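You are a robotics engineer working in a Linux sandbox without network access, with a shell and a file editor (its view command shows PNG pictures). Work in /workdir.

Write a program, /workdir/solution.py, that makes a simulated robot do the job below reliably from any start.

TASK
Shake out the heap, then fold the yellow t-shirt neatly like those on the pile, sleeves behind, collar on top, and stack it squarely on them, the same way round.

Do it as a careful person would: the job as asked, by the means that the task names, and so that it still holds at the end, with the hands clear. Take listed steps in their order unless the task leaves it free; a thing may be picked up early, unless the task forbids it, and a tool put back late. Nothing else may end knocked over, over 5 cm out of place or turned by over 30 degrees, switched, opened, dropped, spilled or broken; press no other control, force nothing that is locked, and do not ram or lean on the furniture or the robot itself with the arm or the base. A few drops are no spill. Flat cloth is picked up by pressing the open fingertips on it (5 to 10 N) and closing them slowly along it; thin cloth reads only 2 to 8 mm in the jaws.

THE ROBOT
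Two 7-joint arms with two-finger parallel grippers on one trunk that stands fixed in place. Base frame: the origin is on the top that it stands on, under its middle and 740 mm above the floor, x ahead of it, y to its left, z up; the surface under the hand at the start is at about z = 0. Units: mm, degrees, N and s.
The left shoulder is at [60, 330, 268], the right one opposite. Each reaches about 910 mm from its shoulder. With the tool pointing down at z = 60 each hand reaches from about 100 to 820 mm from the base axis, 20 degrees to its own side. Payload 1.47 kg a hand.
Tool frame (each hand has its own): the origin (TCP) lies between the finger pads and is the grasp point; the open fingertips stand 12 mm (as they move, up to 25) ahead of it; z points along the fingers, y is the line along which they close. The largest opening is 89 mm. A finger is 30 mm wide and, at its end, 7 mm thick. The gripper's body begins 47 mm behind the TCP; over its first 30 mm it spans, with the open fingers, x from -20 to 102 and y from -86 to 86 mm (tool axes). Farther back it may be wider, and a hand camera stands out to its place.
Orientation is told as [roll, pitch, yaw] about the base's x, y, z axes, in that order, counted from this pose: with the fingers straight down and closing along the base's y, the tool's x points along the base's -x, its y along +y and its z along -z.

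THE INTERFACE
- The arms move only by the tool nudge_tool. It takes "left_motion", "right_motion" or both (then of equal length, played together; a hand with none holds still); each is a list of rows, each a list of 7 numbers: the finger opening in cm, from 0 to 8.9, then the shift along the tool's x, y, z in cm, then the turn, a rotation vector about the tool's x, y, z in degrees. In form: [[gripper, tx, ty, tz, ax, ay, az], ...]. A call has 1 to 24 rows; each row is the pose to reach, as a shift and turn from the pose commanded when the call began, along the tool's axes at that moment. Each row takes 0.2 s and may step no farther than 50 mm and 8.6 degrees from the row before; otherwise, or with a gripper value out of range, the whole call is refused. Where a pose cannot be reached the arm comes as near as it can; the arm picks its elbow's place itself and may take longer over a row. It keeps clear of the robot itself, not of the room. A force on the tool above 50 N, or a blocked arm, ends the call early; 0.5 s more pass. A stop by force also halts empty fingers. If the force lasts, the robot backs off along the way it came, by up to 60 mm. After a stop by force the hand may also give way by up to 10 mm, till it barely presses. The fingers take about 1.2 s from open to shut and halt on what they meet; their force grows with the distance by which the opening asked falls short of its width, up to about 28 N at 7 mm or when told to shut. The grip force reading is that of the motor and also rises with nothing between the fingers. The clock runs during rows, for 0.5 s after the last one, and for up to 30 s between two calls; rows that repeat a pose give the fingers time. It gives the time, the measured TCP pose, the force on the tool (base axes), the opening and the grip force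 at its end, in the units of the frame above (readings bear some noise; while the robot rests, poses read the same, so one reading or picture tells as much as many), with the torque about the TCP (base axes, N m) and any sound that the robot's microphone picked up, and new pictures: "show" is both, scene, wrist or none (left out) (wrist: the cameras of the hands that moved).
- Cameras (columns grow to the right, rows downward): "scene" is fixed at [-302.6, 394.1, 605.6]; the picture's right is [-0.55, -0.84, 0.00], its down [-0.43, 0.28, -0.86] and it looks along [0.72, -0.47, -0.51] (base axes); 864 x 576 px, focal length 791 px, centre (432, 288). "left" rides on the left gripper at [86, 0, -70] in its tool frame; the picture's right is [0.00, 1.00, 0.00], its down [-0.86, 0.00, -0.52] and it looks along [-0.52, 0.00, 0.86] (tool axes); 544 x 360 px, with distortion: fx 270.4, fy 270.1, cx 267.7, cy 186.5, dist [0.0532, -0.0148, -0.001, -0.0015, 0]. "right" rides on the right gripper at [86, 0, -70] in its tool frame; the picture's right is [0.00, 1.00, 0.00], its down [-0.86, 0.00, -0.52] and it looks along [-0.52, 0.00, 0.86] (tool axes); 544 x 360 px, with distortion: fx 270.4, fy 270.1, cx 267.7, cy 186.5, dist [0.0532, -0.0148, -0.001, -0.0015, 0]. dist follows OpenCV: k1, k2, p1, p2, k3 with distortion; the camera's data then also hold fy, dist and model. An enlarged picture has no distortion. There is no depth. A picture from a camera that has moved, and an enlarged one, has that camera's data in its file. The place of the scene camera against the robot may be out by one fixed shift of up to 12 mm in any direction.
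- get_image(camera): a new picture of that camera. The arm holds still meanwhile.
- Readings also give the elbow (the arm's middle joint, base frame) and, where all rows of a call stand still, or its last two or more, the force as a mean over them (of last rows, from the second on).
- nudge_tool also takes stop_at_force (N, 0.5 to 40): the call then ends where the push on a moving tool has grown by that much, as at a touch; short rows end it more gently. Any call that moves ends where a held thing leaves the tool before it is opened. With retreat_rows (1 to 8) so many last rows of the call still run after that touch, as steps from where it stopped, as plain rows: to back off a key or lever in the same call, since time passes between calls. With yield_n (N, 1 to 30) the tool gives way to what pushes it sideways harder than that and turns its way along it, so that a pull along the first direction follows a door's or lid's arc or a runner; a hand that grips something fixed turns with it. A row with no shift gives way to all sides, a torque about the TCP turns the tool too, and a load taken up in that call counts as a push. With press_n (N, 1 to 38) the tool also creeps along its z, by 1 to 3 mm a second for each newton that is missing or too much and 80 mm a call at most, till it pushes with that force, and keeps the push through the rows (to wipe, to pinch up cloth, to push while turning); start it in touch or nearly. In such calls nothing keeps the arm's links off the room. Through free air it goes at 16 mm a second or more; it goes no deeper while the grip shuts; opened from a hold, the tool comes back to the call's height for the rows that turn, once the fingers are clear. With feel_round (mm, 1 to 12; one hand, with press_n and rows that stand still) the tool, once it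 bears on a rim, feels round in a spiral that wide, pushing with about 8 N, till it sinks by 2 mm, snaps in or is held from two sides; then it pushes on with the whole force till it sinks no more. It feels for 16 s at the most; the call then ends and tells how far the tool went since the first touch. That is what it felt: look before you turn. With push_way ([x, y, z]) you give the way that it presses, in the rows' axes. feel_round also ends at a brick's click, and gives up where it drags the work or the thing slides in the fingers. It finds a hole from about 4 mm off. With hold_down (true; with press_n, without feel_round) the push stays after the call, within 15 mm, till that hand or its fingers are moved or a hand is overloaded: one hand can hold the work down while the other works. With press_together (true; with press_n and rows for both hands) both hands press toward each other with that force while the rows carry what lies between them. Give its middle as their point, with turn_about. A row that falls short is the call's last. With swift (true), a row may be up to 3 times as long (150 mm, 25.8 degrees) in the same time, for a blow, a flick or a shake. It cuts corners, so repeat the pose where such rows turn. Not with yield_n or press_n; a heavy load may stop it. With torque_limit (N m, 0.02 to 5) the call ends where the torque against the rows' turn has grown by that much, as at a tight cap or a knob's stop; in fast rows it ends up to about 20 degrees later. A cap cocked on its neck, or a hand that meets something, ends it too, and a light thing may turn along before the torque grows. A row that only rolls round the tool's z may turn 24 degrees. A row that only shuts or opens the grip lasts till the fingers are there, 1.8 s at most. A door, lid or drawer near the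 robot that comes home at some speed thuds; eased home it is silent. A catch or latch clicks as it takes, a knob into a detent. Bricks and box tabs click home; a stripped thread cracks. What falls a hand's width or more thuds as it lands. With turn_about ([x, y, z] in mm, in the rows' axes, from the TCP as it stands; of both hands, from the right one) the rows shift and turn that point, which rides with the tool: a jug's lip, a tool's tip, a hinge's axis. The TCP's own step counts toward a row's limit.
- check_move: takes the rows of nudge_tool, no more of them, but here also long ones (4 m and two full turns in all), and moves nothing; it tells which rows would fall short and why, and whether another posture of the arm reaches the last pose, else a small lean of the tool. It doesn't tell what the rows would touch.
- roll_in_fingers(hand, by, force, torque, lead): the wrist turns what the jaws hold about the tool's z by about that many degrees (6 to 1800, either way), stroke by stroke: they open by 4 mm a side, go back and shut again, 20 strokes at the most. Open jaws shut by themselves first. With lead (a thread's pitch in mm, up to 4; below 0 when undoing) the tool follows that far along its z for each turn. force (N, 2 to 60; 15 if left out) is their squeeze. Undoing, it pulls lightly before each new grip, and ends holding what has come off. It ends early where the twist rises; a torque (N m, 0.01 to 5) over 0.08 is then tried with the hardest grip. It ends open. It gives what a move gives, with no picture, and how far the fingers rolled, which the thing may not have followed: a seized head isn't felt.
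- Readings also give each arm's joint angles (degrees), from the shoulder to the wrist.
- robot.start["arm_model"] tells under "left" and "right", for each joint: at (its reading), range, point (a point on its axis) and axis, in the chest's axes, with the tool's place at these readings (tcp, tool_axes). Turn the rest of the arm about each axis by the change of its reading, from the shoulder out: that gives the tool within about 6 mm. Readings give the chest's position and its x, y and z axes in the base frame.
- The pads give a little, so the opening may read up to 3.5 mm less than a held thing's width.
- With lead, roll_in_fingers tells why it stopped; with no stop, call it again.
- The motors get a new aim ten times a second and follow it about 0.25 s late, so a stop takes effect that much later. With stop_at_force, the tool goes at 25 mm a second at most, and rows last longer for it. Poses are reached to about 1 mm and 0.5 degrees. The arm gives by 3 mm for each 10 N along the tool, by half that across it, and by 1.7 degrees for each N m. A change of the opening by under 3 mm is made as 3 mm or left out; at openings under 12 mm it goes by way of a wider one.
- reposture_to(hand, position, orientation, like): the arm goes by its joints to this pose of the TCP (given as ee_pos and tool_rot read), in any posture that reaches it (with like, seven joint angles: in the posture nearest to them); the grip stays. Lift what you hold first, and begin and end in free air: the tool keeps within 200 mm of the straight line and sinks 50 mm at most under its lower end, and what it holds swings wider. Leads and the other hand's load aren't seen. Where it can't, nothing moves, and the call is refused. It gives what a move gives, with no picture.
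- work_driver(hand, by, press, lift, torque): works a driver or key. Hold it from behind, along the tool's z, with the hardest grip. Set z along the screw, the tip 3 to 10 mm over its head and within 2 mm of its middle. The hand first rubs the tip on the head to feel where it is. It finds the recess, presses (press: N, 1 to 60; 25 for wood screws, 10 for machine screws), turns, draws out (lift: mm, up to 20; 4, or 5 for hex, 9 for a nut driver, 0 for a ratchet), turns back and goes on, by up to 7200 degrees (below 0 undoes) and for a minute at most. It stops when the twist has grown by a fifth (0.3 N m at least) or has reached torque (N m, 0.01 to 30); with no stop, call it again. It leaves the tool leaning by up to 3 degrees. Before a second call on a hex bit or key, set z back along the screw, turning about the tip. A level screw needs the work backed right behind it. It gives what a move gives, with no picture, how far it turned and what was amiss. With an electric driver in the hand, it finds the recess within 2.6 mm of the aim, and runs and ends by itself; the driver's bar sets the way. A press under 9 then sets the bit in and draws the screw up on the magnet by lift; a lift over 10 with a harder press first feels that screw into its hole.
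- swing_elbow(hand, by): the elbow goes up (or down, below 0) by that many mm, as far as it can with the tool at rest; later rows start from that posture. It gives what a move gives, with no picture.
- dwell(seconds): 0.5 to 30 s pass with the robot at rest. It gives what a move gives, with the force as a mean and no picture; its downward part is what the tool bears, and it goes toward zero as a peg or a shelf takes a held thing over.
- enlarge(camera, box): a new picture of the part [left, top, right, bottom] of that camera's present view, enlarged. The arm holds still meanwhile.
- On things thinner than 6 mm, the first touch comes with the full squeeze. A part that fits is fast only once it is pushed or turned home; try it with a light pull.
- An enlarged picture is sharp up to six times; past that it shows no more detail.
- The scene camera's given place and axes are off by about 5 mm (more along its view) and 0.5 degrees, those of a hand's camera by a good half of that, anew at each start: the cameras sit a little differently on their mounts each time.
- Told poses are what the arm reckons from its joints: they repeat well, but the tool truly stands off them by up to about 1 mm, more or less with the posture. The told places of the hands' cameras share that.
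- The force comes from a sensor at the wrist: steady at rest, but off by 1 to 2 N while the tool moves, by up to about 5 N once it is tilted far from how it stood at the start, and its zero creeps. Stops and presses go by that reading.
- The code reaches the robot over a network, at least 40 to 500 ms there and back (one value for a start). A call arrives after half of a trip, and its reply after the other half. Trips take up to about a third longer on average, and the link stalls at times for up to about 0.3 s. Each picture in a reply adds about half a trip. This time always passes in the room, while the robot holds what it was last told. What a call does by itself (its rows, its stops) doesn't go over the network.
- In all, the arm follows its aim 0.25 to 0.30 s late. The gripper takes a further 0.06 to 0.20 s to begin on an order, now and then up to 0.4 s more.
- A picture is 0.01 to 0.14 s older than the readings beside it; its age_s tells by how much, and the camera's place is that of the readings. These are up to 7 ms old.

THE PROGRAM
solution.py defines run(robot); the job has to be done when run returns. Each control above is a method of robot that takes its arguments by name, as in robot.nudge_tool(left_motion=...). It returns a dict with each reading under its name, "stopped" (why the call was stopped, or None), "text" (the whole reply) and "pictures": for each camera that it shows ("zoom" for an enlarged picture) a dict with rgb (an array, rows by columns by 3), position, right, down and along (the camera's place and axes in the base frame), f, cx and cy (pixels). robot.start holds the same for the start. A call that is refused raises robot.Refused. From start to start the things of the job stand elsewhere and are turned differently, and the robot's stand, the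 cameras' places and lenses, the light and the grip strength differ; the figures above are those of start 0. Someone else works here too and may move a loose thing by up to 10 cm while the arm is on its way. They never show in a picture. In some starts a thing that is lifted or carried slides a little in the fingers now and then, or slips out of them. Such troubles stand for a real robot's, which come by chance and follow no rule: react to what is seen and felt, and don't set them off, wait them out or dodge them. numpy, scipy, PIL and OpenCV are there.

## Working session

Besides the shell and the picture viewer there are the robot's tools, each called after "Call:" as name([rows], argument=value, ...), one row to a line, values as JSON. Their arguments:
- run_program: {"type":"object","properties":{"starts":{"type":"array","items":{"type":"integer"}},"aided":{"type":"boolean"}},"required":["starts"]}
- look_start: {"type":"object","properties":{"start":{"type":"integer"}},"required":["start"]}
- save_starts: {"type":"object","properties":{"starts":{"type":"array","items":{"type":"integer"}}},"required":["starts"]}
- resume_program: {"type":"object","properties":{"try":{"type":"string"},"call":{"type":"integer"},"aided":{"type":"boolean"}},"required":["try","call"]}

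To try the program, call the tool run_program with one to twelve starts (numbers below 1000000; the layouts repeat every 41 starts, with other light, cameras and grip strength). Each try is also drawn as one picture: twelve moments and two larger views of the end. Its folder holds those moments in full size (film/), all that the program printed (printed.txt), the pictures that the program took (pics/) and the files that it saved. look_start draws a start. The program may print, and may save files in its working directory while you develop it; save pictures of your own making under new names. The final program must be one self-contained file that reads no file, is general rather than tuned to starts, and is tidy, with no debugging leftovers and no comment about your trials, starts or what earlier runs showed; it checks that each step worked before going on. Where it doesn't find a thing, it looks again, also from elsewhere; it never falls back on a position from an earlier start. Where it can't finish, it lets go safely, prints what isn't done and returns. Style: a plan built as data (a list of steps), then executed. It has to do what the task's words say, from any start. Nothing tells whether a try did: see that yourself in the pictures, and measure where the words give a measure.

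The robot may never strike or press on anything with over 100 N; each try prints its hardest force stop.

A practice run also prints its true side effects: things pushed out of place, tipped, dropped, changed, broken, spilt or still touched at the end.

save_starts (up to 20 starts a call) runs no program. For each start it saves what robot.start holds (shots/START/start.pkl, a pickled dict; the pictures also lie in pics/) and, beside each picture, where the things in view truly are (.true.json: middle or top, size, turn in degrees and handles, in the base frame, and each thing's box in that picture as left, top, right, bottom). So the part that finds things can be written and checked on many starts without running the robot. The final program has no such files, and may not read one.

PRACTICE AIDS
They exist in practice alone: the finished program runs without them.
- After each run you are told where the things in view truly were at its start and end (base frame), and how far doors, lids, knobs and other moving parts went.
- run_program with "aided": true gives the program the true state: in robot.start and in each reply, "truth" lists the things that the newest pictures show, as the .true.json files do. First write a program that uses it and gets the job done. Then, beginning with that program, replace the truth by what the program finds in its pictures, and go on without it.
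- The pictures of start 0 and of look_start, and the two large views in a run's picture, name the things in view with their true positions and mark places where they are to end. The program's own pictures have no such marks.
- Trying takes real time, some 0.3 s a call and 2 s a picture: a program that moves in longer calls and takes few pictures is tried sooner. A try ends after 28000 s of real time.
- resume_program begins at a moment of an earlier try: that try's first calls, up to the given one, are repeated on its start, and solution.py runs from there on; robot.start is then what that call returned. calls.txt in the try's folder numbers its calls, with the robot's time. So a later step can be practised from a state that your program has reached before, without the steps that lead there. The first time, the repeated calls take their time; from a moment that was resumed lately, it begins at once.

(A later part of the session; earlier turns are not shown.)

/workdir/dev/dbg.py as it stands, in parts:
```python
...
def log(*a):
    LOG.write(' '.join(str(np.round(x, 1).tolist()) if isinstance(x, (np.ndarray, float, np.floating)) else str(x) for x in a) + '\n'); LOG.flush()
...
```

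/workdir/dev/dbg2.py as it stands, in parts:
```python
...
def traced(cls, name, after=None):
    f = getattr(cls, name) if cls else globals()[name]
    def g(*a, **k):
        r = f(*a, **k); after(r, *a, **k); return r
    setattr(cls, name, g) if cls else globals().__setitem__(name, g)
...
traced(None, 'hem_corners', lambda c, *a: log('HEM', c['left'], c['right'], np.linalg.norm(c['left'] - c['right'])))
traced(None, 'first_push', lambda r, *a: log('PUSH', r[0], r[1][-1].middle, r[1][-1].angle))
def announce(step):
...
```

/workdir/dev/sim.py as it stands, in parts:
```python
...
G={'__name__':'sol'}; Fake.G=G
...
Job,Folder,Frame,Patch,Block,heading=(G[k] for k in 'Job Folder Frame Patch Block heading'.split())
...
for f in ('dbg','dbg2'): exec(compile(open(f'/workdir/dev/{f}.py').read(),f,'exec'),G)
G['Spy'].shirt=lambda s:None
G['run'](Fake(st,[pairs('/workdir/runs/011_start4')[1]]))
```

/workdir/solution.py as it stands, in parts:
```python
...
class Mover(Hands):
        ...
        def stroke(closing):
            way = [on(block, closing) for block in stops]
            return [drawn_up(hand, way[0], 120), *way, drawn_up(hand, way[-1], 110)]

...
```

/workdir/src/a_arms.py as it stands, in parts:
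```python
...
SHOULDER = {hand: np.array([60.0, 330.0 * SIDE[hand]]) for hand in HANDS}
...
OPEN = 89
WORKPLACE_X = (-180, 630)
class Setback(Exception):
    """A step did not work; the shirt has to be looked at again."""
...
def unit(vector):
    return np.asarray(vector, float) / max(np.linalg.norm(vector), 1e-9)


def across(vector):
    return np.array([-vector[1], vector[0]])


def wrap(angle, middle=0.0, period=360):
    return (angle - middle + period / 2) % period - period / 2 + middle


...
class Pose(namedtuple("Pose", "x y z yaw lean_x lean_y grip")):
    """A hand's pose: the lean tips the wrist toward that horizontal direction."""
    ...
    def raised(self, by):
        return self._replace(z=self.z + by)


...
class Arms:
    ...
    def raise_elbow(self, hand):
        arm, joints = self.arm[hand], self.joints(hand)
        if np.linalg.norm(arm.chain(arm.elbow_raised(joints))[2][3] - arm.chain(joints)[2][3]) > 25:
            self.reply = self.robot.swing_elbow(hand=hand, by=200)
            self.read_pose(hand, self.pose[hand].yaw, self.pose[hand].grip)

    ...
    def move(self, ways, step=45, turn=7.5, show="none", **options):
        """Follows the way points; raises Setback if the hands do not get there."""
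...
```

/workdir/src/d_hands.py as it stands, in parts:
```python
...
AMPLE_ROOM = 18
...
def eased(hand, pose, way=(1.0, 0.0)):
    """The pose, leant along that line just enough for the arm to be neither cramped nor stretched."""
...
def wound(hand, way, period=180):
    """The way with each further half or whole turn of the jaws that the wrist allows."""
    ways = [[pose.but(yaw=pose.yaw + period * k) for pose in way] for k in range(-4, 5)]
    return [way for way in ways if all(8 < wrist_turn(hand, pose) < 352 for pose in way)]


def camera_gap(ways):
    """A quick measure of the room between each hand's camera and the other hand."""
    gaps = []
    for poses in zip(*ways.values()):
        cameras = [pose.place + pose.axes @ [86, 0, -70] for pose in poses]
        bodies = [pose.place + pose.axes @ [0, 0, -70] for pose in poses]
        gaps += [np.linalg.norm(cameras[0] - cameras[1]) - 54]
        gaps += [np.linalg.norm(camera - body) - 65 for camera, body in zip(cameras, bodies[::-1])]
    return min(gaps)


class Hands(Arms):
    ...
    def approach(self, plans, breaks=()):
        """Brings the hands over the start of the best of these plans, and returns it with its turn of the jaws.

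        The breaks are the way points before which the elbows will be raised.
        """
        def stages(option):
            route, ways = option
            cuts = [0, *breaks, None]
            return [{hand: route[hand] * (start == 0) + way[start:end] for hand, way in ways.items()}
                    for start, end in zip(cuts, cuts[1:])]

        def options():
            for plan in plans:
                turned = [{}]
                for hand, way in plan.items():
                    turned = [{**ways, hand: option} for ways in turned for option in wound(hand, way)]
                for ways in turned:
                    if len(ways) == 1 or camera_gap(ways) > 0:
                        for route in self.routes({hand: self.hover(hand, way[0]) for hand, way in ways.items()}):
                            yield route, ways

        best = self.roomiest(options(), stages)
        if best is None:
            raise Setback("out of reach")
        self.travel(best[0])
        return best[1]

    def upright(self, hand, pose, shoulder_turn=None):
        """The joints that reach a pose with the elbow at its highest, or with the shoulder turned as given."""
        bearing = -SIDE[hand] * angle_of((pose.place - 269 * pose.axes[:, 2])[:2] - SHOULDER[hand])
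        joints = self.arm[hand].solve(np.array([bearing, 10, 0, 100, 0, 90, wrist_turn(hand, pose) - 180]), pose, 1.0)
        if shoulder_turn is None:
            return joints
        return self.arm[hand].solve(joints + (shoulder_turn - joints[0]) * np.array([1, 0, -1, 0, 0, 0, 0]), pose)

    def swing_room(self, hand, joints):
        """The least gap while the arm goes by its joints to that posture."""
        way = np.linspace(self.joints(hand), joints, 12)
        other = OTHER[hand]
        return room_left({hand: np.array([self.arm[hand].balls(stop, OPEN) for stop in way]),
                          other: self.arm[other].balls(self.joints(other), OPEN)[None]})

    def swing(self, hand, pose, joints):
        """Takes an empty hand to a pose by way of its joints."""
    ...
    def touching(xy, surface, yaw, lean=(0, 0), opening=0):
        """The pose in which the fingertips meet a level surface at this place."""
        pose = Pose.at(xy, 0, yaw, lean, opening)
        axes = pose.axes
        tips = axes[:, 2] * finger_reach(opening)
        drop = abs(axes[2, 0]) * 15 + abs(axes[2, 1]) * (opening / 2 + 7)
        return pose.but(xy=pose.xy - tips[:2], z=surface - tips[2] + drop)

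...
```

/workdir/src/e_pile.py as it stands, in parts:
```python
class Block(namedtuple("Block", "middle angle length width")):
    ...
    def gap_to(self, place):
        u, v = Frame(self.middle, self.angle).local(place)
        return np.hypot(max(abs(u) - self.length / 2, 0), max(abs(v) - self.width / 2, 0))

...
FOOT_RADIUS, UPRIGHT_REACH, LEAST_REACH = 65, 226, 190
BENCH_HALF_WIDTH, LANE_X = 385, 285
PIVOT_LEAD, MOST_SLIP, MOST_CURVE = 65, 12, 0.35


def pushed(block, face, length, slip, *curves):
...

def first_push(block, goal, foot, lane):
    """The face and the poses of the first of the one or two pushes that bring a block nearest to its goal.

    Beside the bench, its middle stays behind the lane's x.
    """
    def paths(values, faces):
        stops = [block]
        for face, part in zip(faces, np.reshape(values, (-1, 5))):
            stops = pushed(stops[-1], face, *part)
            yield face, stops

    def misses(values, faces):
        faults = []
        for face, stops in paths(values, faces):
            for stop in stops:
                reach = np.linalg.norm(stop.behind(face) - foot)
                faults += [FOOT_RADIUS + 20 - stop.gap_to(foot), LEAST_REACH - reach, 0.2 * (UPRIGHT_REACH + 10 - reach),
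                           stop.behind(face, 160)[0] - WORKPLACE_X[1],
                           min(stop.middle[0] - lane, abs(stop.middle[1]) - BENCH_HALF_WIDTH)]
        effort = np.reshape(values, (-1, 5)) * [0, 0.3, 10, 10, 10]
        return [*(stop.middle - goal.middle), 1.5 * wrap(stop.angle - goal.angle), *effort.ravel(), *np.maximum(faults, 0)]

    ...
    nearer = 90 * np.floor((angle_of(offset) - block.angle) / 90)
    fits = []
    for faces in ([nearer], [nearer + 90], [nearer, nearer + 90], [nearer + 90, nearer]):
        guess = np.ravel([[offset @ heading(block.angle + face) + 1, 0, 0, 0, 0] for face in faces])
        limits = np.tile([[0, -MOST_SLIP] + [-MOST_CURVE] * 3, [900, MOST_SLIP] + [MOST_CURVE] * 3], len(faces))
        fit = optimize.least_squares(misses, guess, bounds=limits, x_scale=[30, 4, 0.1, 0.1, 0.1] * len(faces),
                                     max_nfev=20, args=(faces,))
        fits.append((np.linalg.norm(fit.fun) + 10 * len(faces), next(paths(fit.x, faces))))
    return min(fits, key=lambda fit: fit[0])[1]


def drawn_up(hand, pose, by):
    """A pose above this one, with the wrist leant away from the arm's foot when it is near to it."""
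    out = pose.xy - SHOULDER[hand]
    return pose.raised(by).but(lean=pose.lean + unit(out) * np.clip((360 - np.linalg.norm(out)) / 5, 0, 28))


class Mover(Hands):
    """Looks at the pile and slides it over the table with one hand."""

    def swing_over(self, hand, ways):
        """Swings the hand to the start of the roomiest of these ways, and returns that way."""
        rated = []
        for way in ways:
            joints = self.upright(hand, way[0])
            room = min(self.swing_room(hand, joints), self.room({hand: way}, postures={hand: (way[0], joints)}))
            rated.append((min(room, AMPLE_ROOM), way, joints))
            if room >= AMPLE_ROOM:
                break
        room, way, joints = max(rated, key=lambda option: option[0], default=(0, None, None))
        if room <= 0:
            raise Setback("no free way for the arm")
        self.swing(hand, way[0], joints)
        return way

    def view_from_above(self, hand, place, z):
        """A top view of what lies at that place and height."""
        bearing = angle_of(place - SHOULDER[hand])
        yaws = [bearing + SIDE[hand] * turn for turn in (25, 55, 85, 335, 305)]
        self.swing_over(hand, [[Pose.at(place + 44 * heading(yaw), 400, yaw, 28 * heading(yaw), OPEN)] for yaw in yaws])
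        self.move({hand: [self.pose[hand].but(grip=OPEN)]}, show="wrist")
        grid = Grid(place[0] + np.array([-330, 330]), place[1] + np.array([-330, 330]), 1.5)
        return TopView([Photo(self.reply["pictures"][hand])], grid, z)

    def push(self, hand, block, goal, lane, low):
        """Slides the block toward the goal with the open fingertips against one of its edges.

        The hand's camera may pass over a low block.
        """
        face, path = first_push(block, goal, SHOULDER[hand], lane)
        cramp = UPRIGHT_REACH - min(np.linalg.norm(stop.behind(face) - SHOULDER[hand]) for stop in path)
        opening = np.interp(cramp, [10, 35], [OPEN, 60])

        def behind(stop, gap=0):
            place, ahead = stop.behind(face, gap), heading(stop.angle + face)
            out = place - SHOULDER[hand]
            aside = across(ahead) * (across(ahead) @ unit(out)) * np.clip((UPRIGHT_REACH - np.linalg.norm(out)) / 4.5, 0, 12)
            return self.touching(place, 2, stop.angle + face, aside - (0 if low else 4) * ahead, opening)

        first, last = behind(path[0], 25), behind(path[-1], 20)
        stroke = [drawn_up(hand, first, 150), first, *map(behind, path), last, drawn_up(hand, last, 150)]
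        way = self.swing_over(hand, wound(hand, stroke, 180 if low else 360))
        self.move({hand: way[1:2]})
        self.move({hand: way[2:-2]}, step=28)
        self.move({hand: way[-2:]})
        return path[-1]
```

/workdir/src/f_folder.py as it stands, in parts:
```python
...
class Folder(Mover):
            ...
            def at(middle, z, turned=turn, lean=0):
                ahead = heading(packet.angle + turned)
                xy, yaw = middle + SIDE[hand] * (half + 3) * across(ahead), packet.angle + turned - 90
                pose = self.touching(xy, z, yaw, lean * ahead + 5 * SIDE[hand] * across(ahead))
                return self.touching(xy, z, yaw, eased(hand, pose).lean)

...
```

```bash
cd /workdir; python - <<'E'
p='src/e_pile.py'; s=open(p).read()
s=s.replace('''def first_push(block, goal, foot, lane):
    """The face and the poses of the first of the one or two pushes that bring a block nearest to its goal.
''','''def first_pushes(block, goal, foot, lane):
    """The face and the poses of the first push of each way to the goal in one or two pushes, the best way first.
''').replace("    Beside the bench, its middle stays behind the lane's x.","    Beside the bench, the block's middle stays behind the lane's x.")
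s=s.replace("LEAST_REACH - reach, 0.2","3 * (LEAST_REACH - reach), 0.2")
s=s.replace("    return min(fits, key=lambda fit: fit[0])[1]\n","    return [push for _, push in sorted(fits, key=lambda fit: fit[0])]\n")
a=s.index('    def push('); 
s=s[:a]+'''    def stroke(self, hand, face, path, low):
        """The ways of a hand that pushes a block through these poses; its camera may pass over a low block."""
        cramp = UPRIGHT_REACH - min(np.linalg.norm(stop.behind(face) - SHOULDER[hand]) for stop in path)
        opening = np.interp(cramp, [10, 35], [OPEN, 60])

        def behind(stop, gap=0):
            place, ahead = stop.behind(face, gap), heading(stop.angle + face)
            out = place - SHOULDER[hand]
            aside = across(ahead) * (across(ahead) @ unit(out)) * np.clip((UPRIGHT_REACH - np.linalg.norm(out)) / 4.5, 0, 12)
            return self.touching(place, 2, stop.angle + face, aside - (0 if low else 4) * ahead, opening)

        first, last = behind(path[0], 25), behind(path[-1], 20)
        way = [drawn_up(hand, first, 150), first, *map(behind, path), last, drawn_up(hand, last, 150)]
        return wound(hand, way, 180 if low else 360)

    def push(self, hand, block, goal, lane, low):
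        """Slides the block toward the goal with the open fingertips against an edge; returns where it should be."""
        for face, path in first_pushes(block, goal, SHOULDER[hand], lane):
            way = self.swing_over(hand, self.stroke(hand, face, path, low))
            if way:
                self.move({hand: way[1:2]})
                self.move({hand: way[2:-2]}, step=28)
                self.move({hand: way[-2:]})
                return path[-1]
        raise Setback("no free way to push the pile")
'''
s=s.replace('''        """Swings the hand to the start of the roomiest of these ways, and returns that way."""''','''        """Swings the hand to the start of the roomiest of these ways, and returns that way; None if all are too tight."""''')
s=s.replace('''        if room <= 0:
            raise Setback("no free way for the arm")
''','''        if room <= 0:
            return None
''')
s=s.replace('''        self.swing_over(hand, [[Pose.at(place + 44 * heading(yaw), 400, yaw, 28 * heading(yaw), OPEN)] for yaw in yaws])
''','''        if not self.swing_over(hand, [[Pose.at(place + 44 * heading(yaw), 400, yaw, 28 * heading(yaw), OPEN)] for yaw in yaws]):
            raise Setback("no free way to look at the pile")
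''')
open(p,'w').write(s)
p='dev/dbg2.py'; s=open(p).read()
s=s.replace("traced(None, 'first_push', lambda r, *a: log('PUSH', r[0], r[1][-1].middle, r[1][-1].angle))","traced(Mover, 'stroke', lambda r, s, h, face, path, low: log('PUSH', face, path[0].middle, wrap(path[0].angle), '->', path[-1].middle, wrap(path[-1].angle), 'r', min(np.linalg.norm(p.behind(face) - SHOULDER[h]) for p in path)))")
open(p,'w').write(s)
p='dev/sim.py'; s=open(p).read()
s=s.replace("G['Spy'].shirt=","if 'PILE' in os.environ: G['PLAN'][:]=[s for s in G['PLAN'] if 'pile' in s.name]\nG['Spy'].shirt=")
open(p,'w').write(s)
E
cat > dev/simall.sh <<'E'
cd /workdir
CASES=${CASES:-"4 151,-535,9 up;8 66,-511,8 down;9 176,-593,17 up;0 305,506,182 up;1 279,573,214 down;2 386,479,147 down"}
IFS=';'; for c in $CASES; do IFS=' '; set -- $c; python dev/sim.py $1 $2 $3 >/dev/null; echo "--- $c"; grep -E "$PAT" /tmp/f_start$1/log.txt | cut -c1-${W:-200}; done
E
PILE=1 CASES="4 151,-535,9 up;8 66,-511,8 down;9 176,-593,17 up;8 134,-532,-27 down;8 83,-531,-18 down;8 176,-490,30 down;8 60,-560,33 down;8 60,-560,-33 down;8 75,-513,-9 down;8 180,-600,-33 down;1 279,573,214 down;1 279,480,214 down;1 279,480,147 down;1 390,573,214 down;1 390,573,147 down" PAT='why|PRINT|FAILED|room |Error|PUSH' W=170 bash dev/simall.sh
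```

```text
--- 4 151,-535,9 up
PUSH 0.0 [150.7, -535.0] 8.8 -> [284.9, -512.1] 13.2 r 227.9
PUSH 90.0 [284.4, -512.1] 13.3 -> [364.8, -249.9] -0.1 r 247.5
PUSH -90.0 [364.8, -249.9] 0.0 -> [287.4, -438.1] 11.7 r 205.3
PUSH -180.0 [287.3, -438.0] 11.5 -> [148.0, -532.2] 9.7 r 269.4
--- 8 66,-511,8 down
PUSH 0.0 [66.0, -510.5] 7.8 -> [353.8, -373.1] 17.8 r 189.6
    swing room -32 [-101.0, -24.0, 0.0, 111.0, 7.0, 120.0, -165.0] [-126.0, -21.0, -0.0, 145.0, -0.0, 78.0, 46.0]
    room -32 [(0, 'right', 'joint', (2, 18, [-61, -33, 39, 179, 41, 41, 100], [212, -422, 28, -342, 3, -8, 60])), (0, 'right', 'rear', -32, [0, 0], [-87, -531, 173, -352,
    swing room -20 [-101.0, -24.0, 0.0, 111.0, 7.0, 120.0, -165.0] [-126.0, -21.0, -0.0, 145.0, 0.0, 78.0, -134.0]
    room -20 [(0, 'right', 'joint', (2, 18, [-61, -33, 39, 179, 41, 41, -80], [212, -422, 28, -162, 3, -8, 60])), (0, 'right', 'rear', -20, [0, 6], [-87, -531, 173, -172,
PUSH 0.0 [66.0, -510.5] 7.8 -> [382.5, -252.7] 18.9 r 188.6
    swing room -32 [-101.0, -24.0, 0.0, 111.0, 7.0, 120.0, -165.0] [-126.0, -21.0, -0.0, 145.0, -0.0, 78.0, 46.0]
    room -32 [(0, 'right', 'joint', (-1, 24, [-24, -42, 57, 182, 60, 42, 133], [241, -302, 24, -341, 1, -2, 60])), (0, 'right', 'rear', -32, [0, 0], [-87, -531, 173, -352
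    swing room -20 [-101.0, -24.0, 0.0, 111.0, 7.0, 120.0, -165.0] [-126.0, -21.0, -0.0, 145.0, 0.0, 78.0, -134.0]
    room -20 [(0, 'right', 'joint', (-1, 24, [-24, -41, 57, 182, 60, 42, -47], [241, -302, 24, -161, 1, -2, 60])), (0, 'right', 'rear', -20, [0, 6], [-87, -531, 173, -172
PUSH 90.0 [66.0, -510.5] 7.8 -> [89.7, -396.7] 22.0 r 182.5
    room 1 [(0, 'right', 'joint', (-6, 15, [-69, -33, 4, 187, 5, 26, -2], [131, -498, 23, -248, 0, 0, 60]))]
PUSH 0.0 [89.7, -396.7] 22.0 -> [390.5, -152.8] 32.1 r 146.5
    swing room -1 [-84.0, -43.0, 0.0, 123.0, 4.0, 128.0, -171.0] [-128.0, -30.0, -0.0, 153.0, -3.0, 88.0, -149.0]
    room -8 [(0, 'right', 'joint', (-10, 5, [-123, -48, 4, 191, -3, 41, -140], [-30, -447, 27, -158, 2, -6, 60])), (0, 'right', 'fixed', 8, [5, 0, 21], [-30, -447, 27, -1
PUSH 0.0 [89.7, -396.7] 22.0 -> [390.5, -152.8] 32.1 r 146.5
    swing room -1 [-84.0, -43.0, 0.0, 123.0, 4.0, 128.0, -171.0] [-128.0, -30.0, -0.0, 153.0, -3.0, 88.0, -149.0]
    room -8 [(0, 'right', 'joint', (-10, 5, [-123, -48, 4, 191, -3, 41, -140], [-30, -447, 27, -158, 2, -6, 60])), (0, 'right', 'fixed', 8, [5, 0, 21], [-30, -447, 27, -1
PUSH 90.0 [89.7, -396.7] 22.0 -> [89.7, -396.7] 22.0 r 182.5
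    room 1 [(0, 'right', 'joint', (-6, 5, [-67, -33, 0, 187, 0, 26, 1], [131, -498, 23, -248, 0, 0, 60]))]
PUSH 0.0 [89.7, -396.7] 22.0 -> [390.5, -152.8] 32.1 r 146.5
    swing room -1 [-84.0, -43.0, 0.0, 123.0, 4.0, 128.0, -171.0] [-128.0, -30.0, -0.0, 153.0, -3.0, 88.0, -149.0]
    room -8 [(0, 'right', 'joint', (-10, 5, [-123, -48, 4, 191, -3, 41, -140], [-30, -447, 27, -158, 2, -6, 60])), (0, 'right', 'fixed', 8, [5, 0, 21], [-30, -447, 27, -1
PUSH 0.0 [89.7, -396.7] 22.0 -> [390.5, -152.8] 32.1 r 146.5
    swing room -1 [-84.0, -43.0, 0.0, 123.0, 4.0, 128.0, -171.0] [-128.0, -30.0, -0.0, 153.0, -3.0, 88.0, -149.0]
    room -8 [(0, 'right', 'joint', (-10, 5, [-123, -48, 4, 191, -3, 41, -140], [-30, -447, 27, -158, 2, -6, 60])), (0, 'right', 'fixed', 8, [5, 0, 21], [-30, -447, 27, -1
PUSH 90.0 [89.7, -396.7] 22.0 -> [89.7, -396.7] 22.0 r 182.5
    room 1 [(0, 'right', 'joint', (-6, 5, [-67, -33, 0, 187, 0, 26, 1], [131, -498, 23, -248, 0, 0, 60]))]
PUSH 0.0 [89.7, -396.7] 22.0 -> [390.5, -152.8] 32.1 r 146.5
    swing room -1 [-84.0, -43.0, 0.0, 123.0, 4.0, 128.0, -171.0] [-128.0, -30.0, -0.0, 153.0, -3.0, 88.0, -149.0]
    room -8 [(0, 'right', 'joint', (-10, 5, [-123, -48, 4, 191, -3, 41, -140], [-30, -447, 27, -158, 2, -6, 60])), (0, 'right', 'fixed', 8, [5, 0, 21], [-30, -447, 27, -1
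PUSH 0.0 [89.7, -396.7] 22.0 -> [390.5, -152.8] 32.1 r 146.5
    swing room -1 [-84.0, -43.0, 0.0, 123.0, 4.0, 128.0, -171.0] [-128.0, -30.0, -0.0, 153.0, -3.0, 88.0, -149.0]
    room -8 [(0, 'right', 'joint', (-10, 5, [-123, -48, 4, 191, -3, 41, -140], [-30, -447, 27, -158, 2, -6, 60])), (0, 'right', 'fixed', 8, [5, 0, 21], [-30, -447, 27, -1
PUSH 90.0 [89.7, -396.7] 22.0 -> [89.7, -396.7] 22.0 r 182.5
    room 1 [(0, 'right', 'joint', (-6, 5, [-67, -33, 0, 187, 0, 26, 1], [131, -498, 23, -248, 0, 0, 60]))]
PUSH 0.0 [89.7, -396.7] 22.0 -> [390.5, -152.8] 32.1 r 146.5
    swing room -1 [-84.0, -43.0, 0.0, 123.0, 4.0, 128.0, -171.0] [-128.0, -30.0, -0.0, 153.0, -3.0, 88.0, -149.0]
    room -8 [(0, 'right', 'joint', (-10, 5, [-123, -48, 4, 191, -3, 41, -140], [-30, -447, 27, -158, 2, -6, 60])), (0, 'right', 'fixed', 8, [5, 0, 21], [-30, -447, 27, -1
PUSH 0.0 [89.7, -396.7] 22.0 -> [390.5, -152.8] 32.1 r 146.5
    swing room -1 [-84.0, -43.0, 0.0, 123.0, 4.0, 128.0, -171.0] [-128.0, -30.0, -0.0, 153.0, -3.0, 88.0, -149.0]
    room -8 [(0, 'right', 'joint', (-10, 5, [-123, -48, 4, 191, -3, 41, -140], [-30, -447, 27, -158, 2, -6, 60])), (0, 'right', 'fixed', 8, [5, 0, 21], [-30, -447, 27, -1
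PUSH 90.0 [89.7, -396.7] 22.0 -> [89.7, -396.7] 22.0 r 182.5
    room 1 [(0, 'right', 'joint', (-6, 5, [-67, -33, 0, 187, 0, 26, 1], [131, -498, 23, -248, 0, 0, 60]))]
PUSH 0.0 [89.7, -396.7] 22.0 -> [390.5, -152.8] 32.1 r 146.5
    swing room -1 [-84.0, -43.0, 0.0, 123.0, 4.0, 128.0, -171.0] [-128.0, -30.0, -0.0, 153.0, -3.0, 88.0, -149.0]
    room -8 [(0, 'right', 'joint', (-10, 5, [-123, -48, 4, 191, -3, 41, -140], [-30, -447, 27, -158, 2, -6, 60])), (0, 'right', 'fixed', 8, [5, 0, 21], [-30, -447, 27, -1
PUSH 0.0 [89.7, -396.7] 22.0 -> [390.5, -152.8] 32.1 r 146.5
    swing room -1 [-84.0, -43.0, 0.0, 123.0, 4.0, 128.0, -171.0] [-128.0, -30.0, -0.0, 153.0, -3.0, 88.0, -149.0]
    room -8 [(0, 'right', 'joint', (-10, 5, [-123, -48, 4, 191, -3, 41, -140], [-30, -447, 27, -158, 2, -6, 60])), (0, 'right', 'fixed', 8, [5, 0, 21], [-30, -447, 27, -1
PUSH 90.0 [89.7, -396.7] 22.0 -> [89.7, -396.7] 22.0 r 182.5
    room 1 [(0, 'right', 'joint', (-6, 5, [-67, -33, 0, 187, 0, 26, 1], [131, -498, 23, -248, 0, 0, 60]))]
CHECK push the pile near FAILED
PRINT check failed: push the pile near
PUSH -180.0 [89.7, -396.7] 22.0 -> [-171.0, -420.3] -20.7 r 149.2
    room 1 [(0, 'right', 'joint', (-6, 5, [-9, -39, -3, 187, 1, 39, -34], [212, -350, 27, -158, 6, -4, 60])), (0, 'right', 'rear', 9, [5, 13], [212, -350, 27, -158, 6, -4
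    swing room -213 [-78.0, -26.0, -37.0, 146.0, -11.0, 95.0, -83.0] [-169.0, -12.0, 0.0, 100.0, 8.0, 119.0, -163.0]
    room -213 [(0, 'right', 'rear', -213, [0, 6], [-215, -417, 400, -184, -28, 2, 89], [-169, -12, 0, 100, 8, 119, -163])]
    swing room -185 [-78.0, -26.0, -37.0, 146.0, -11.0, 95.0, -83.0] [179.0, -19.0, 0.0, 108.0, 16.0, 114.0, 216.0]
    room -185 [(0, 'right', 'joint', (-41, 0, [179, -19, 0, 108, 16, 114, 216], [-208, -396, 400, -214, -23, 16, 89])), (0, 'right', 'rear', -185, [0, 6], [-208, -396, 40
    swing room -120 [-78.0, -26.0, -37.0, 146.0, -11.0, 95.0, -83.0] [168.0, -31.0, 0.0, 119.0, 23.0, 109.0, 236.0]
    room -120 [(0, 'right', 'joint', (-61, 0, [168, -31, 0, 119, 23, 109, 236], [-190, -381, 400, -244, -12, 25, 89])), (0, 'right', 'rear', -120, [0, 6], [-190, -381, 40
    swing room -161 [-78.0, -26.0, -37.0, 146.0, -11.0, 95.0, -83.0] [-148.0, -12.0, -0.0, 100.0, -8.0, 119.0, 163.0]
    room -161 [(0, 'right', 'rear', -161, [0, 6], [-201, -452, 400, -494, -19, -20, 89], [-148, -12, 0, 100, -8, 119, 163])]
    swing room -89 [-78.0, -26.0, -37.0, 146.0, -11.0, 95.0, -83.0] [-136.0, -19.0, -0.0, 108.0, -16.0, 114.0, 144.0]
    room -89 [(0, 'right', 'rear', -89, [0, 8], [-181, -463, 400, -464, -7, -27, 89], [-136, -19, 0, 108, -16, 114, 144])]
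PRINT push the pile back no free way to look at the pile
--- 9 176,-593,17 up
PUSH 0.0 [175.7, -593.5] 17.0 -> [285.1, -533.0] 6.0 r 237.0
PUSH 90.0 [285.1, -533.0] 5.9 -> [364.9, -249.5] -0.2 r 244.6
PUSH -90.0 [364.9, -249.5] 0.0 -> [183.0, -600.1] 8.8 r 188.7
    room -48 [(0, 'right', 'joint', (-4, 19, [-26, -43, -44, 185, -57, 42, -113], [165, -470, 27, -81, 4, 5, 60])), (0, 'right', 'rear', -48, [20, 13], [165, -470, 65, -8
PUSH -90.0 [364.9, -249.5] 0.0 -> [282.2, -500.6] 19.4 r 197.2
    room 14 [(0, 'right', 'joint', (1, 16, [7, -29, -26, 180, -35, 35, -94], [241, -376, 27, -71, 6, 6, 67]))]
PUSH -180.0 [282.3, -500.9] 19.5 -> [174.7, -592.5] 17.1 r 302.4
--- 8 134,-532,-27 down
PUSH -270.0 [134.0, -532.0] -26.8 -> [365.8, -248.0] -0.3 r 212.8
    room 17 []
    room 17 []
PUSH -450.0 [365.8, -248.0] 0.0 -> [141.9, -541.1] -35.3 r 189.5
--- 8 83,-531,-18 down
PUSH -360.0 [83.1, -531.1] -17.9 -> [285.0, -583.6] 6.5 r 189.8
    swing room -23 [-95.0, -20.0, 0.0, 108.0, 7.0, 120.0, -165.0] [-127.0, -20.0, -0.0, 146.0, -1.0, 88.0, 71.0]
    room -23 [(0, 'right', 'rear', -23, [0, 6], [-65, -486, 177, -378, -19, -28, 60], [-127, -20, 0, 146, -1, 88, 71])]
    swing room -23 [-95.0, -20.0, 0.0, 108.0, 7.0, 120.0, -165.0] [-127.0, -20.0, -0.0, 146.0, -1.0, 88.0, -109.0]
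    room -23 [(0, 'right', 'rear', -23, [0, 6], [-65, -486, 177, -198, -19, -28, 60], [-127, -20, 0, 146, -1, 88, -109])]
PUSH -360.0 [83.1, -531.1] -17.9 -> [380.8, -255.2] 28.6 r 189.8
    swing room -23 [-95.0, -20.0, 0.0, 108.0, 7.0, 120.0, -165.0] [-127.0, -20.0, -0.0, 146.0, -1.0, 88.0, 71.0]
    room -23 [(0, 'right', 'joint', (1, 26, [-33, -35, 50, 180, 53, 38, 117], [250, -328, 25, -331, 2, -3, 60])), (0, 'right', 'rear', -23, [0, 6], [-65, -486, 177, -378,
    swing room -23 [-95.0, -20.0, 0.0, 108.0, 7.0, 120.0, -165.0] [-127.0, -20.0, -0.0, 146.0, -1.0, 88.0, -109.0]
    room -23 [(0, 'right', 'joint', (1, 26, [-33, -35, 50, 180, 53, 38, -63], [250, -328, 25, -151, 2, -3, 60])), (0, 'right', 'rear', -23, [0, 6], [-65, -486, 177, -198,
PUSH -270.0 [83.1, -531.1] -17.9 -> [298.4, -179.1] -23.1 r 181.0
    room 12 [(0, 'right', 'joint', (0, 10, [-81, -28, 15, 181, 6, 32, 52], [109, -508, 27, -305, 6, -4, 60]))]
    room 12 [(0, 'right', 'joint', (0, 10, [-81, -28, 15, 181, 6, 32, -128], [109, -508, 27, -125, 6, -4, 60]))]
PUSH -360.0 [298.2, -179.4] -23.1 -> [380.0, -209.0] -9.5 r 234.0
PUSH -450.0 [380.1, -209.0] -9.6 -> [365.1, -250.3] -0.6 r 360.0
PUSH -450.0 [365.2, -250.3] -0.9 -> [286.4, -435.9] 11.4 r 204.9
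PUSH -540.0 [286.4, -435.9] 10.9 -> [83.1, -532.0] -17.6 r 281.6
--- 8 176,-490,30 down
PUSH 0.0 [176.0, -490.0] 30.1 -> [397.9, -315.9] 27.8 r 206.6
PUSH 90.0 [397.7, -315.8] 27.9 -> [364.2, -248.9] 1.6 r 308.5
PUSH -90.0 [364.2, -248.9] 1.5 -> [346.2, -376.3] 18.2 r 258.4
PUSH -180.0 [346.1, -376.6] 18.1 -> [175.7, -489.9] 30.2 r 246.6
--- 8 60,-560,33 down
PUSH 0.0 [59.8, -560.5] 33.0 -> [424.3, -311.6] 27.1 r 225.1
    swing room 9 [-101.0, -15.0, 0.0, 104.0, 7.0, 119.0, -164.0] [-112.0, -17.0, -0.0, 145.0, 0.0, 56.0, 35.0]
    room 9 [(0, 'right', 'rear', 9, [0, 0], [-70, -645, 164, -327, -2, -4, 89], [-112, -17, 0, 145, 0, 56, 35])]
    swing room -4 [-64.0, -31.0, 49.0, 146.0, 17.0, 82.0, -59.0] [-6.0, 12.0, 0.0, 73.0, 9.0, 122.0, -160.0]
    room -4 [(0, 'right', 'front', -4, [0, 6], [465, -328, 400, -22, 26, -11, 89], [-6, 12, 0, 73, 9, 122, -160])]
PUSH 90.0 [424.3, -311.6] 27.1 -> [365.3, -249.2] 0.8 r 308.2
PUSH -90.0 [365.3, -249.1] 0.8 -> [286.8, -438.2] 8.5 r 210.7
PUSH -180.0 [286.8, -438.2] 8.5 -> [60.8, -562.1] 31.0 r 199.7
--- 8 60,-560,-33 down
PUSH -360.0 [60.0, -559.8] -32.9 -> [246.9, -656.1] -3.6 r 193.1
    swing room -42 [-101.0, -15.0, 0.0, 104.0, 7.0, 119.0, -164.0] [-131.0, -19.0, -0.0, 145.0, -1.0, 89.0, 82.0]
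    room -42 [(0, 'right', 'rear', -42, [0, 6], [-71, -478, 177, -393, -22, -27, 62], [-131, -19, 0, 145, -1, 89, 82])]
    swing room -42 [-101.0, -15.0, 0.0, 104.0, 7.0, 119.0, -164.0] [-131.0, -19.0, -0.0, 145.0, -1.0, 89.0, -98.0]
    room -42 [(0, 'right', 'rear', -42, [0, 6], [-71, -478, 177, -213, -22, -27, 62], [-131, -19, 0, 145, -1, 89, -98])]
PUSH -270.0 [60.0, -559.8] -32.9 -> [367.1, -252.3] 0.4 r 212.5
    room 17 [(0, 'right', 'joint', (2, 9, [-93, -19, 10, 179, 5, 22, 54], [70, -543, 18, -323, 1, -2, 85]))]
    room 17 [(0, 'right', 'joint', (2, 9, [-93, -19, 10, 179, 5, 22, -126], [70, -543, 18, -143, 1, -2, 85]))]
PUSH -450.0 [367.1, -252.3] 0.9 -> [64.0, -576.2] -45.8 r 188.9
    room 14 [(0, 'right', 'rear', 14, [27, 13], [160, -487, 67, -136, 13, -10, 60], [-17, -34, -42, 169, -31, 59, -74])]
--- 8 75,-513,-9 down
PUSH -360.0 [74.6, -513.3] -8.8 -> [285.1, -530.9] 6.3 r 198.9
    swing room -35 [-98.0, -24.0, 0.0, 111.0, 7.0, 120.0, -165.0] [-130.0, -20.0, -0.0, 146.0, -1.0, 85.0, 59.0]
    room -35 [(0, 'right', 'joint', (2, 4, [-131, -21, 1, 179, -3, 24, 61], [-78, -491, 23, -369, 0, -3, 69])), (0, 'right', 'rear', -35, [0, 6], [-78, -491, 173, -369, -
    swing room -35 [-98.0, -24.0, 0.0, 111.0, 7.0, 120.0, -165.0] [-130.0, -20.0, -0.0, 146.0, -1.0, 85.0, -121.0]
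    room -35 [(0, 'right', 'joint', (2, 4, [-131, -21, 1, 179, -3, 24, -119], [-78, -491, 23, -189, 0, -3, 69])), (0, 'right', 'rear', -35, [0, 6], [-78, -491, 173, -189,
PUSH -360.0 [74.6, -513.3] -8.8 -> [381.1, -254.0] 17.4 r 188.0
    swing room -35 [-98.0, -24.0, 0.0, 111.0, 7.0, 120.0, -165.0] [-130.0, -20.0, -0.0, 146.0, -1.0, 85.0, -121.0]
    room -35 [(0, 'right', 'joint', (-2, 24, [-21, -42, 56, 183, 60, 41, -43], [239, -299, 24, -163, 0, -1, 60])), (0, 'right', 'rear', -35, [0, 6], [-78, -491, 175, -189
PUSH -270.0 [74.6, -513.3] -8.8 -> [237.5, -153.7] -2.1 r 154.8
    room 2 [(0, 'right', 'joint', (-5, 11, [-74, -39, 15, 186, 7, 38, 47], [108, -479, 28, -295, 7, -3, 60]))]
PUSH -360.0 [236.9, -153.6] -2.6 -> [397.9, -160.5] -13.7 r 188.2
    swing room 10 [65.0, -21.0, -17.0, 144.0, -5.0, 71.0, 66.0] [18.0, 15.0, 1.0, 69.0, 9.0, 123.0, -160.0]
    room 10 [(0, 'right', 'front', 10, [0, 6], [442, -159, 400, 2, 28, 1, 89], [18, 15, 1, 69, 9, 123, -160])]
PUSH -450.0 [397.9, -160.5] -13.8 -> [365.2, -250.1] -0.2 r 359.5
PUSH -450.0 [365.2, -250.1] 0.0 -> [287.3, -439.5] 11.9 r 204.8
PUSH -540.0 [287.4, -439.8] 11.9 -> [74.4, -516.1] -8.1 r 249.2
--- 8 180,-600,-33 down
PUSH -270.0 [180.0, -599.8] -32.9 -> [364.7, -250.0] -0.1 r 232.9
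PUSH -450.0 [364.7, -250.0] 0.0 -> [181.8, -596.9] -33.2 r 217.3
--- 1 279,573,214 down
PUSH -360.0 [278.6, 573.0] -145.9 -> [198.3, 519.9] -145.9 r 359.5
PUSH -270.0 [198.3, 519.9] -145.9 -> [364.9, 250.0] -179.9 r 246.6
PUSH -90.0 [364.9, 250.0] -180.0 -> [274.4, 564.9] -150.6 r 245.1
--- 1 279,480,214 down
PUSH -360.0 [278.6, 480.1] -145.9 -> [249.1, 460.0] -146.2 r 359.0
PUSH -270.0 [249.1, 460.0] -145.9 -> [365.0, 250.0] -179.9 r 248.7
PUSH -90.0 [365.0, 250.0] -180.0 -> [276.7, 481.6] -146.5 r 270.3
--- 1 279,480,147 down
PUSH -270.0 [279.2, 479.5] 146.9 -> [267.5, 436.5] 138.5 r 337.6
PUSH -180.0 [267.5, 436.5] 138.5 -> [417.8, 299.3] 155.4 r 214.8
    swing room 0 [-41.0, -23.0, 31.0, 147.0, 9.0, 82.0, -43.0] [-4.0, 11.0, 0.0, 75.0, 9.0, 121.0, -160.0]
    room 0 [(0, 'left', 'front', 0, [0, 6], [459, 314, 400, 20, 26, 10, 89], [-4, 11, 0, 75, 9, 121, -160])]
PUSH -270.0 [417.8, 299.3] 155.2 -> [365.6, 247.7] 177.7 r 311.2
PUSH -90.0 [365.6, 247.7] 177.4 -> [342.8, 360.8] 142.2 r 222.8
    room 17 []
PUSH 0.0 [342.8, 360.8] 142.2 -> [270.5, 478.9] 144.4 r 314.4
--- 1 390,573,214 down
    swing room 9 [71.0, -3.0, -40.0, 84.0, 13.0, 120.0, -144.0] [-45.0, 24.0, 1.0, 56.0, 10.0, 127.0, -158.0]
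PUSH -360.0 [390.0, 572.9] -145.9 -> [273.3, 495.7] -152.8 r 398.0
    swing room 7 [-45.0, 24.0, 1.0, 56.0, 10.0, 127.0, -158.0] [-36.0, 21.0, 0.0, 100.0, -0.0, 59.0, -2.0]
    room 14 [(0, 'left', 'front', 14, [0, 0], [518, 660, 164, 214, 0, 0, 89], [-36, 21, 0, 100, 0, 59, -2])]
PUSH -270.0 [273.3, 495.7] -152.9 -> [365.0, 250.0] -179.9 r 292.2
PUSH -90.0 [365.0, 250.0] -180.0 -> [389.9, 572.9] -146.0 r 325.0
--- 1 390,573,147 down
    swing room 8 [71.0, -3.0, -40.0, 84.0, 13.0, 120.0, -144.0] [-45.0, 24.0, 1.0, 56.0, 10.0, 127.0, -158.0]
PUSH -270.0 [390.5, 572.9] 147.0 -> [364.9, 250.0] -180.0 r 291.5
PUSH -90.0 [364.9, 250.0] -180.0 -> [390.5, 572.9] 147.0 r 270.3
```

```bash
cd /workdir; python - <<'E'
p='src/e_pile.py'; s=open(p).read()
a=s.index('def drawn_up('); b=s.index('class Mover(')
s=s[:a]+'''def drawn_up(hand, pose):
    return eased(hand, pose.raised(130), unit(pose.xy - SHOULDER[hand]))


'''+s[b:]
a=s.index('    def swing_over('); b=s.index('    def view_from_above(')
s=s[:a]+'''    def swing_over(self, hand, ways, breaks=()):
        """Swings the hand to the start of the roomiest of these ways, and returns that way; None if all are too tight."""
        rated = []
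        for way in ways:
            joints = self.upright(hand, way[0])
            room = self.room(*staged({hand: way}, breaks), postures={hand: (way[0], joints)})
            rated.append((min(room, self.swing_room(hand, joints), AMPLE_ROOM), way, joints))
            if rated[-1][0] == AMPLE_ROOM:
                break
        room, way, joints = max(rated, key=lambda option: option[0], default=(0, None, None))
        if room <= 0:
            return None
        self.swing(hand, way[0], joints)
        return way

'''+s[b:]
s=s.replace("drawn_up(hand, first, 150)","drawn_up(hand, first)").replace("drawn_up(hand, last, 150)","drawn_up(hand, last)")
s=s.replace('''            way = self.swing_over(hand, self.stroke(hand, face, path, low))
            if way:
                self.move({hand: way[1:2]})
                self.move({hand: way[2:-2]}, step=28)
                self.move({hand: way[-2:]})
                return path[-1]
''','''            way = self.swing_over(hand, self.stroke(hand, face, path, low), STROKE_BREAKS)
            if way:
                for stage in staged({hand: way}, STROKE_BREAKS):
                    self.raise_elbow(hand)
                    self.move(stage, step=28)
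                return path[-1]
''')
s=s.replace("PIVOT_LEAD, MOST_SLIP, MOST_CURVE = 65, 12, 0.35\n","PIVOT_LEAD, MOST_SLIP, MOST_CURVE = 65, 12, 0.35\nSTROKE_BREAKS = (8, -1)\n")
s=s.replace('''                faults += [FOOT_RADIUS + 20 - stop.gap_to(foot), 3 * (LEAST_REACH - reach), 0.2 * (UPRIGHT_REACH + 10 - reach),
                           stop.behind(face, 160)[0] - WORKPLACE_X[1],
                           min(stop.middle[0] - lane, abs(stop.middle[1]) - BENCH_HALF_WIDTH)]
''','''                faults += [2 * (FOOT_RADIUS + 20 - stop.gap_to(foot)), 3 * (LEAST_REACH - reach),
                           0.2 * (UPRIGHT_REACH + 10 - reach), stop.behind(face, 160)[0] - WORKPLACE_X[1],
                           stop.middle[0] - max(block.middle[0], goal.middle[0] + 20),
                           2 * min(stop.middle[0] - lane, abs(stop.middle[1]) - BENCH_HALF_WIDTH)]
''')
s=s.replace("    return [push for _, push in sorted(fits, key=lambda fit: fit[0])]\n","    fits.sort(key=lambda fit: fit[0])\n    return [push for cost, push in fits if cost < fits[0][0] + 40]\n")
open(p,'w').write(s)
p='src/d_hands.py'; s=open(p).read()
s=s.replace('''            route, ways = option
            cuts = [0, *breaks, None]
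            return [{hand: route[hand] * (start == 0) + way[start:end] for hand, way in ways.items()}
                    for start, end in zip(cuts, cuts[1:])]
''','''            route, ways = option
            first, *rest = staged(ways, breaks)
            return [{hand: route[hand] + way for hand, way in first.items()}, *rest]
''').replace('''        """Brings the hands over the start of the best of these plans, and returns it with its turn of the jaws.

        The breaks are the way points before which the elbows will be raised.
        """''','''        """Brings the hands over the start of the best of these plans, and returns it with its turn of the jaws."""''')
s=s.replace('''def camera_gap(''','''def staged(ways, breaks):
    """The ways cut before these way points, where the elbows are to be raised."""
    cuts = [0, *breaks, None]
    return [{hand: way[start:end] for hand, way in ways.items()} for start, end in zip(cuts, cuts[1:])]


def camera_gap(''')
open(p,'w').write(s)
E
cat > dev/pilecases.sh <<'E'
PILE=1 CASES="4 151,-535,9 up;8 66,-511,8 down;9 176,-593,17 up;8 134,-532,-27 down;8 83,-531,-18 down;8 176,-490,30 down;8 60,-560,33 down;8 60,-560,-33 down;8 75,-513,-9 down;8 180,-600,-33 down;1 279,573,214 down;1 279,480,214 down;1 279,480,147 down;1 390,573,214 down;1 390,573,147 down" PAT='why|PRINT|FAILED|room (-|[0-9] )|Error|PUSH' W=170 bash dev/simall.sh | uniq | head -${N:-90}
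E
bash dev/pilecases.sh
```

```text
--- 4 151,-535,9 up
PUSH 0.0 [150.7, -535.0] 8.8 -> [285.0, -499.4] 13.1 r 222.0
PUSH 90.0 [285.0, -499.4] 13.5 -> [364.8, -249.8] -0.1 r 242.2
PUSH -90.0 [364.8, -249.8] 0.0 -> [286.8, -437.5] 10.6 r 206.6
PUSH -180.0 [286.8, -437.5] 10.4 -> [145.8, -529.9] 10.4 r 265.2
--- 8 66,-511,8 down
PUSH 0.0 [66.0, -510.5] 7.8 -> [382.4, -252.9] 18.9 r 188.5
    room -19 [(0, 'right', 'rear', -19, [1, 0], [-87, -531, 109, -352, 0, 0, 60], [-126, -36, 0, 169, 0, 46, 46]), (1, 'right', 'joint', (-2, 8, [-17, -37, 46, 183, 51, 3
    swing room -19 [-101.0, -24.0, 0.0, 111.0, 7.0, 120.0, -165.0] [-126.0, -42.0, -0.0, 165.0, -0.0, 57.0, 46.0]
    room 8 [(1, 'right', 'joint', (-2, 8, [-17, -37, 46, 183, 51, 36, -41], [241, -302, 24, -161, 1, -2, 60])), (2, 'right', 'rear', 15, [0, 13], [241, -302, 67, -161, 9,
PUSH 90.0 [382.4, -252.8] 18.6 -> [366.2, -237.7] 11.8 r 328.9
PUSH -90.0 [366.2, -237.7] 11.6 -> [371.5, -253.0] 6.1 r 347.3
PUSH -90.0 [371.5, -253.0] 5.9 -> [350.0, -384.3] 18.5 r 260.1
PUSH -180.0 [350.0, -384.3] 18.7 -> [66.5, -511.5] 6.9 r 213.9
--- 9 176,-593,17 up
PUSH 90.0 [175.7, -593.5] 17.0 -> [148.1, -524.3] 21.1 r 322.7
PUSH 0.0 [148.0, -524.4] 21.5 -> [383.6, -250.5] 17.1 r 188.3
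    room 7 [(1, 'right', 'joint', (-2, 7, [-11, -35, 43, 183, 48, 33, -34], [241, -295, 23, -163, 0, -1, 60])), (2, 'right', 'rear', 15, [0, 13], [241, -295, 67, -163, 9,
PUSH 90.0 [382.7, -250.6] 17.4 -> [368.1, -236.6] 11.2 r 329.7
PUSH -90.0 [368.1, -236.6] 10.9 -> [372.8, -252.3] 5.9 r 350.6
PUSH -180.0 [372.8, -252.3] 5.9 -> [239.1, -242.8] 26.4 r 328.7
    room -14 [(0, 'right', 'front', -14, [0, 0], [527, -236, 145, -174, 4, 0, 89], [11, 10, 0, 119, 0, 56, 5])]
    swing room -14 [5.0, 3.0, 0.0, 85.0, 9.0, 119.0, -161.0] [11.0, 10.0, 0.0, 119.0, 0.0, 56.0, 5.0]
PUSH -90.0 [372.8, -252.3] 5.9 -> [208.1, -579.5] 14.3 r 187.6
    room -23 [(1, 'right', 'joint', (-5, 8, [-21, -44, -40, 186, -54, 43, -112], [178, -452, 27, -76, 5, 5, 60])), (1, 'right', 'rear', -23, [8, 13], [178, -452, 27, -76,
PRINT push the pile back no free way to push the pile
--- 8 134,-532,-27 down
PUSH -270.0 [134.0, -532.0] -26.8 -> [369.8, -244.9] -0.7 r 211.5
PUSH -450.0 [369.8, -244.9] -0.9 -> [140.6, -544.8] -35.6 r 191.4
--- 8 83,-531,-18 down
PUSH -360.0 [83.1, -531.1] -17.9 -> [275.4, -579.2] 3.5 r 189.8
    room 4 [(0, 'right', 'rear', 4, [1, 0], [-65, -486, 113, -378, -2, -6, 60], [-127, -46, 0, 173, -2, 59, 73])]
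    swing room 4 [-95.0, -20.0, 0.0, 108.0, 7.0, 120.0, -165.0] [-127.0, -51.0, -0.0, 167.0, -2.0, 69.0, 72.0]
PUSH -270.0 [275.4, -579.2] 3.0 -> [364.8, -249.9] -0.1 r 241.1
PUSH -450.0 [364.8, -249.9] 0.0 -> [286.6, -437.5] 10.3 r 207.0
PUSH -540.0 [286.5, -437.5] 10.4 -> [83.4, -533.7] -17.3 r 283.3
--- 8 176,-490,30 down
PUSH 0.0 [176.0, -490.0] 30.1 -> [386.0, -307.3] 23.0 r 194.5
PUSH 90.0 [385.9, -307.7] 22.7 -> [362.9, -249.2] 1.6 r 307.2
PUSH -90.0 [362.9, -249.2] 1.5 -> [345.4, -376.0] 18.4 r 257.4
PUSH -180.0 [345.4, -376.0] 18.7 -> [175.7, -489.9] 30.2 r 246.6
--- 8 60,-560,33 down
PUSH 0.0 [59.8, -560.5] 33.0 -> [387.0, -296.8] 20.5 r 200.3
PUSH 90.0 [387.0, -296.8] 20.3 -> [364.1, -248.7] 1.9 r 309.1
PUSH -180.0 [364.1, -248.3] 2.0 -> [-4.5, -12.9] -33.7 r 229.1
    room -7 [(0, 'right', 'front', -7, [0, 0], [519, -243, 145, -178, 4, 0, 89], [10, 8, 0, 121, 1, 55, 8])]
    swing room -7 [6.0, 1.0, 0.0, 87.0, 9.0, 119.0, -162.0] [10.0, 8.0, 0.0, 121.0, 1.0, 55.0, 8.0]
PUSH -90.0 [364.1, -248.3] 2.0 -> [287.0, -440.0] 7.8 r 212.2
PUSH -180.0 [287.0, -440.0] 7.7 -> [60.7, -562.5] 31.0 r 199.9
--- 8 60,-560,-33 down
PUSH -360.0 [60.0, -559.8] -32.9 -> [187.0, -648.2] -13.6 r 193.1
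    room 5 [(0, 'right', 'rear', 5, [1, 0], [-71, -478, 113, -393, -4, -6, 62], [-131, -45, 0, 172, -1, 59, 83])]
    swing room -5 [-101.0, -15.0, 0.0, 104.0, 7.0, 119.0, -164.0] [-130.0, -50.0, -0.0, 167.0, -1.0, 70.0, 83.0]
PUSH -270.0 [187.0, -648.5] -13.6 -> [365.0, -250.0] -0.1 r 251.2
PUSH -450.0 [365.0, -250.0] 0.0 -> [58.0, -581.2] -45.2 r 189.6
--- 8 75,-513,-9 down
PUSH -360.0 [74.6, -513.3] -8.8 -> [285.0, -530.6] 6.9 r 198.9
    room -11 [(0, 'right', 'joint', (2, 3, [-130, -21, 0, 179, -3, 24, 62], [-78, -491, 23, -369, 0, -3, 69])), (0, 'right', 'rear', -11, [1, 0], [-78, -491, 109, -369, 0
    swing room -11 [-98.0, -24.0, 0.0, 111.0, 7.0, 120.0, -165.0] [-129.0, -50.0, -0.0, 168.0, -2.0, 64.0, 60.0]
PUSH -270.0 [285.0, -530.6] 7.1 -> [364.9, -249.7] -0.2 r 247.3
PUSH -450.0 [364.9, -249.7] 0.0 -> [287.0, -438.9] 11.7 r 204.7
PUSH -540.0 [287.0, -438.9] 11.6 -> [74.8, -518.4] -7.7 r 250.6
--- 8 180,-600,-33 down
PUSH -270.0 [180.0, -599.8] -32.9 -> [364.7, -250.0] -0.1 r 232.4
PUSH -450.0 [364.7, -250.0] 0.0 -> [184.6, -592.4] -33.3 r 211.5
--- 1 279,573,214 down
PUSH -360.0 [278.6, 573.0] -145.9 -> [197.7, 519.4] -145.9 r 358.7
PUSH -270.0 [197.7, 519.4] -145.9 -> [364.9, 250.0] -179.9 r 246.3
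PUSH -90.0 [364.9, 250.0] -180.0 -> [271.9, 551.7] -154.4 r 235.0
--- 1 279,480,214 down
PUSH -360.0 [278.6, 480.1] -145.9 -> [249.1, 460.0] -146.2 r 359.0
PUSH -270.0 [249.1, 460.0] -145.9 -> [365.0, 250.0] -179.9 r 248.6
PUSH -90.0 [365.0, 250.0] -180.0 -> [278.4, 458.9] -148.3 r 278.2
--- 1 279,480,147 down
PUSH -270.0 [279.2, 479.5] 146.9 -> [264.8, 432.1] 136.7 r 333.8
PUSH -180.0 [264.8, 432.1] 136.7 -> [388.6, 287.6] 157.7 r 205.4
    room 9 [(1, 'left', 'joint', (-1, 5, [-18, -27, 21, 182, 28, 27, -47], [251, 345, 21, 158, 1, 3, 77]))]
    room 9 [(1, 'left', 'joint', (-1, 5, [-18, -27, 21, 182, 28, 27, 133], [251, 345, 21, 338, 1, 3, 77]))]
PUSH -270.0 [388.7, 287.7] 157.4 -> [363.7, 245.6] 174.0 r 316.1
PUSH -90.0 [363.7, 245.6] 174.1 -> [343.6, 361.0] 145.2 r 228.8
PUSH 0.0 [343.6, 360.5] 145.3 -> [268.9, 468.0] 143.7 r 312.0
--- 1 390,573,214 down
    swing room 9 [71.0, -3.0, -40.0, 84.0, 13.0, 120.0, -144.0] [-45.0, 24.0, 1.0, 56.0, 10.0, 127.0, -158.0]
PUSH -360.0 [390.0, 572.9] -145.9 -> [273.3, 495.7] -152.8 r 398.0
    swing room 5 [-45.0, 24.0, 1.0, 56.0, 10.0, 127.0, -158.0] [-36.0, 23.0, 0.0, 101.0, -0.0, 56.0, -2.0]
PUSH -270.0 [273.3, 495.7] -152.9 -> [365.0, 250.0] -179.9 r 292.2
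PUSH -90.0 [365.0, 250.0] -180.0 -> [389.9, 572.9] -146.0 r 325.0
--- 1 390,573,147 down
    swing room 8 [71.0, -3.0, -40.0, 84.0, 13.0, 120.0, -144.0] [-45.0, 24.0, 1.0, 56.0, 10.0, 127.0, -158.0]
PUSH -270.0 [390.5, 572.9] 147.0 -> [364.9, 250.0] -180.0 r 291.5
```

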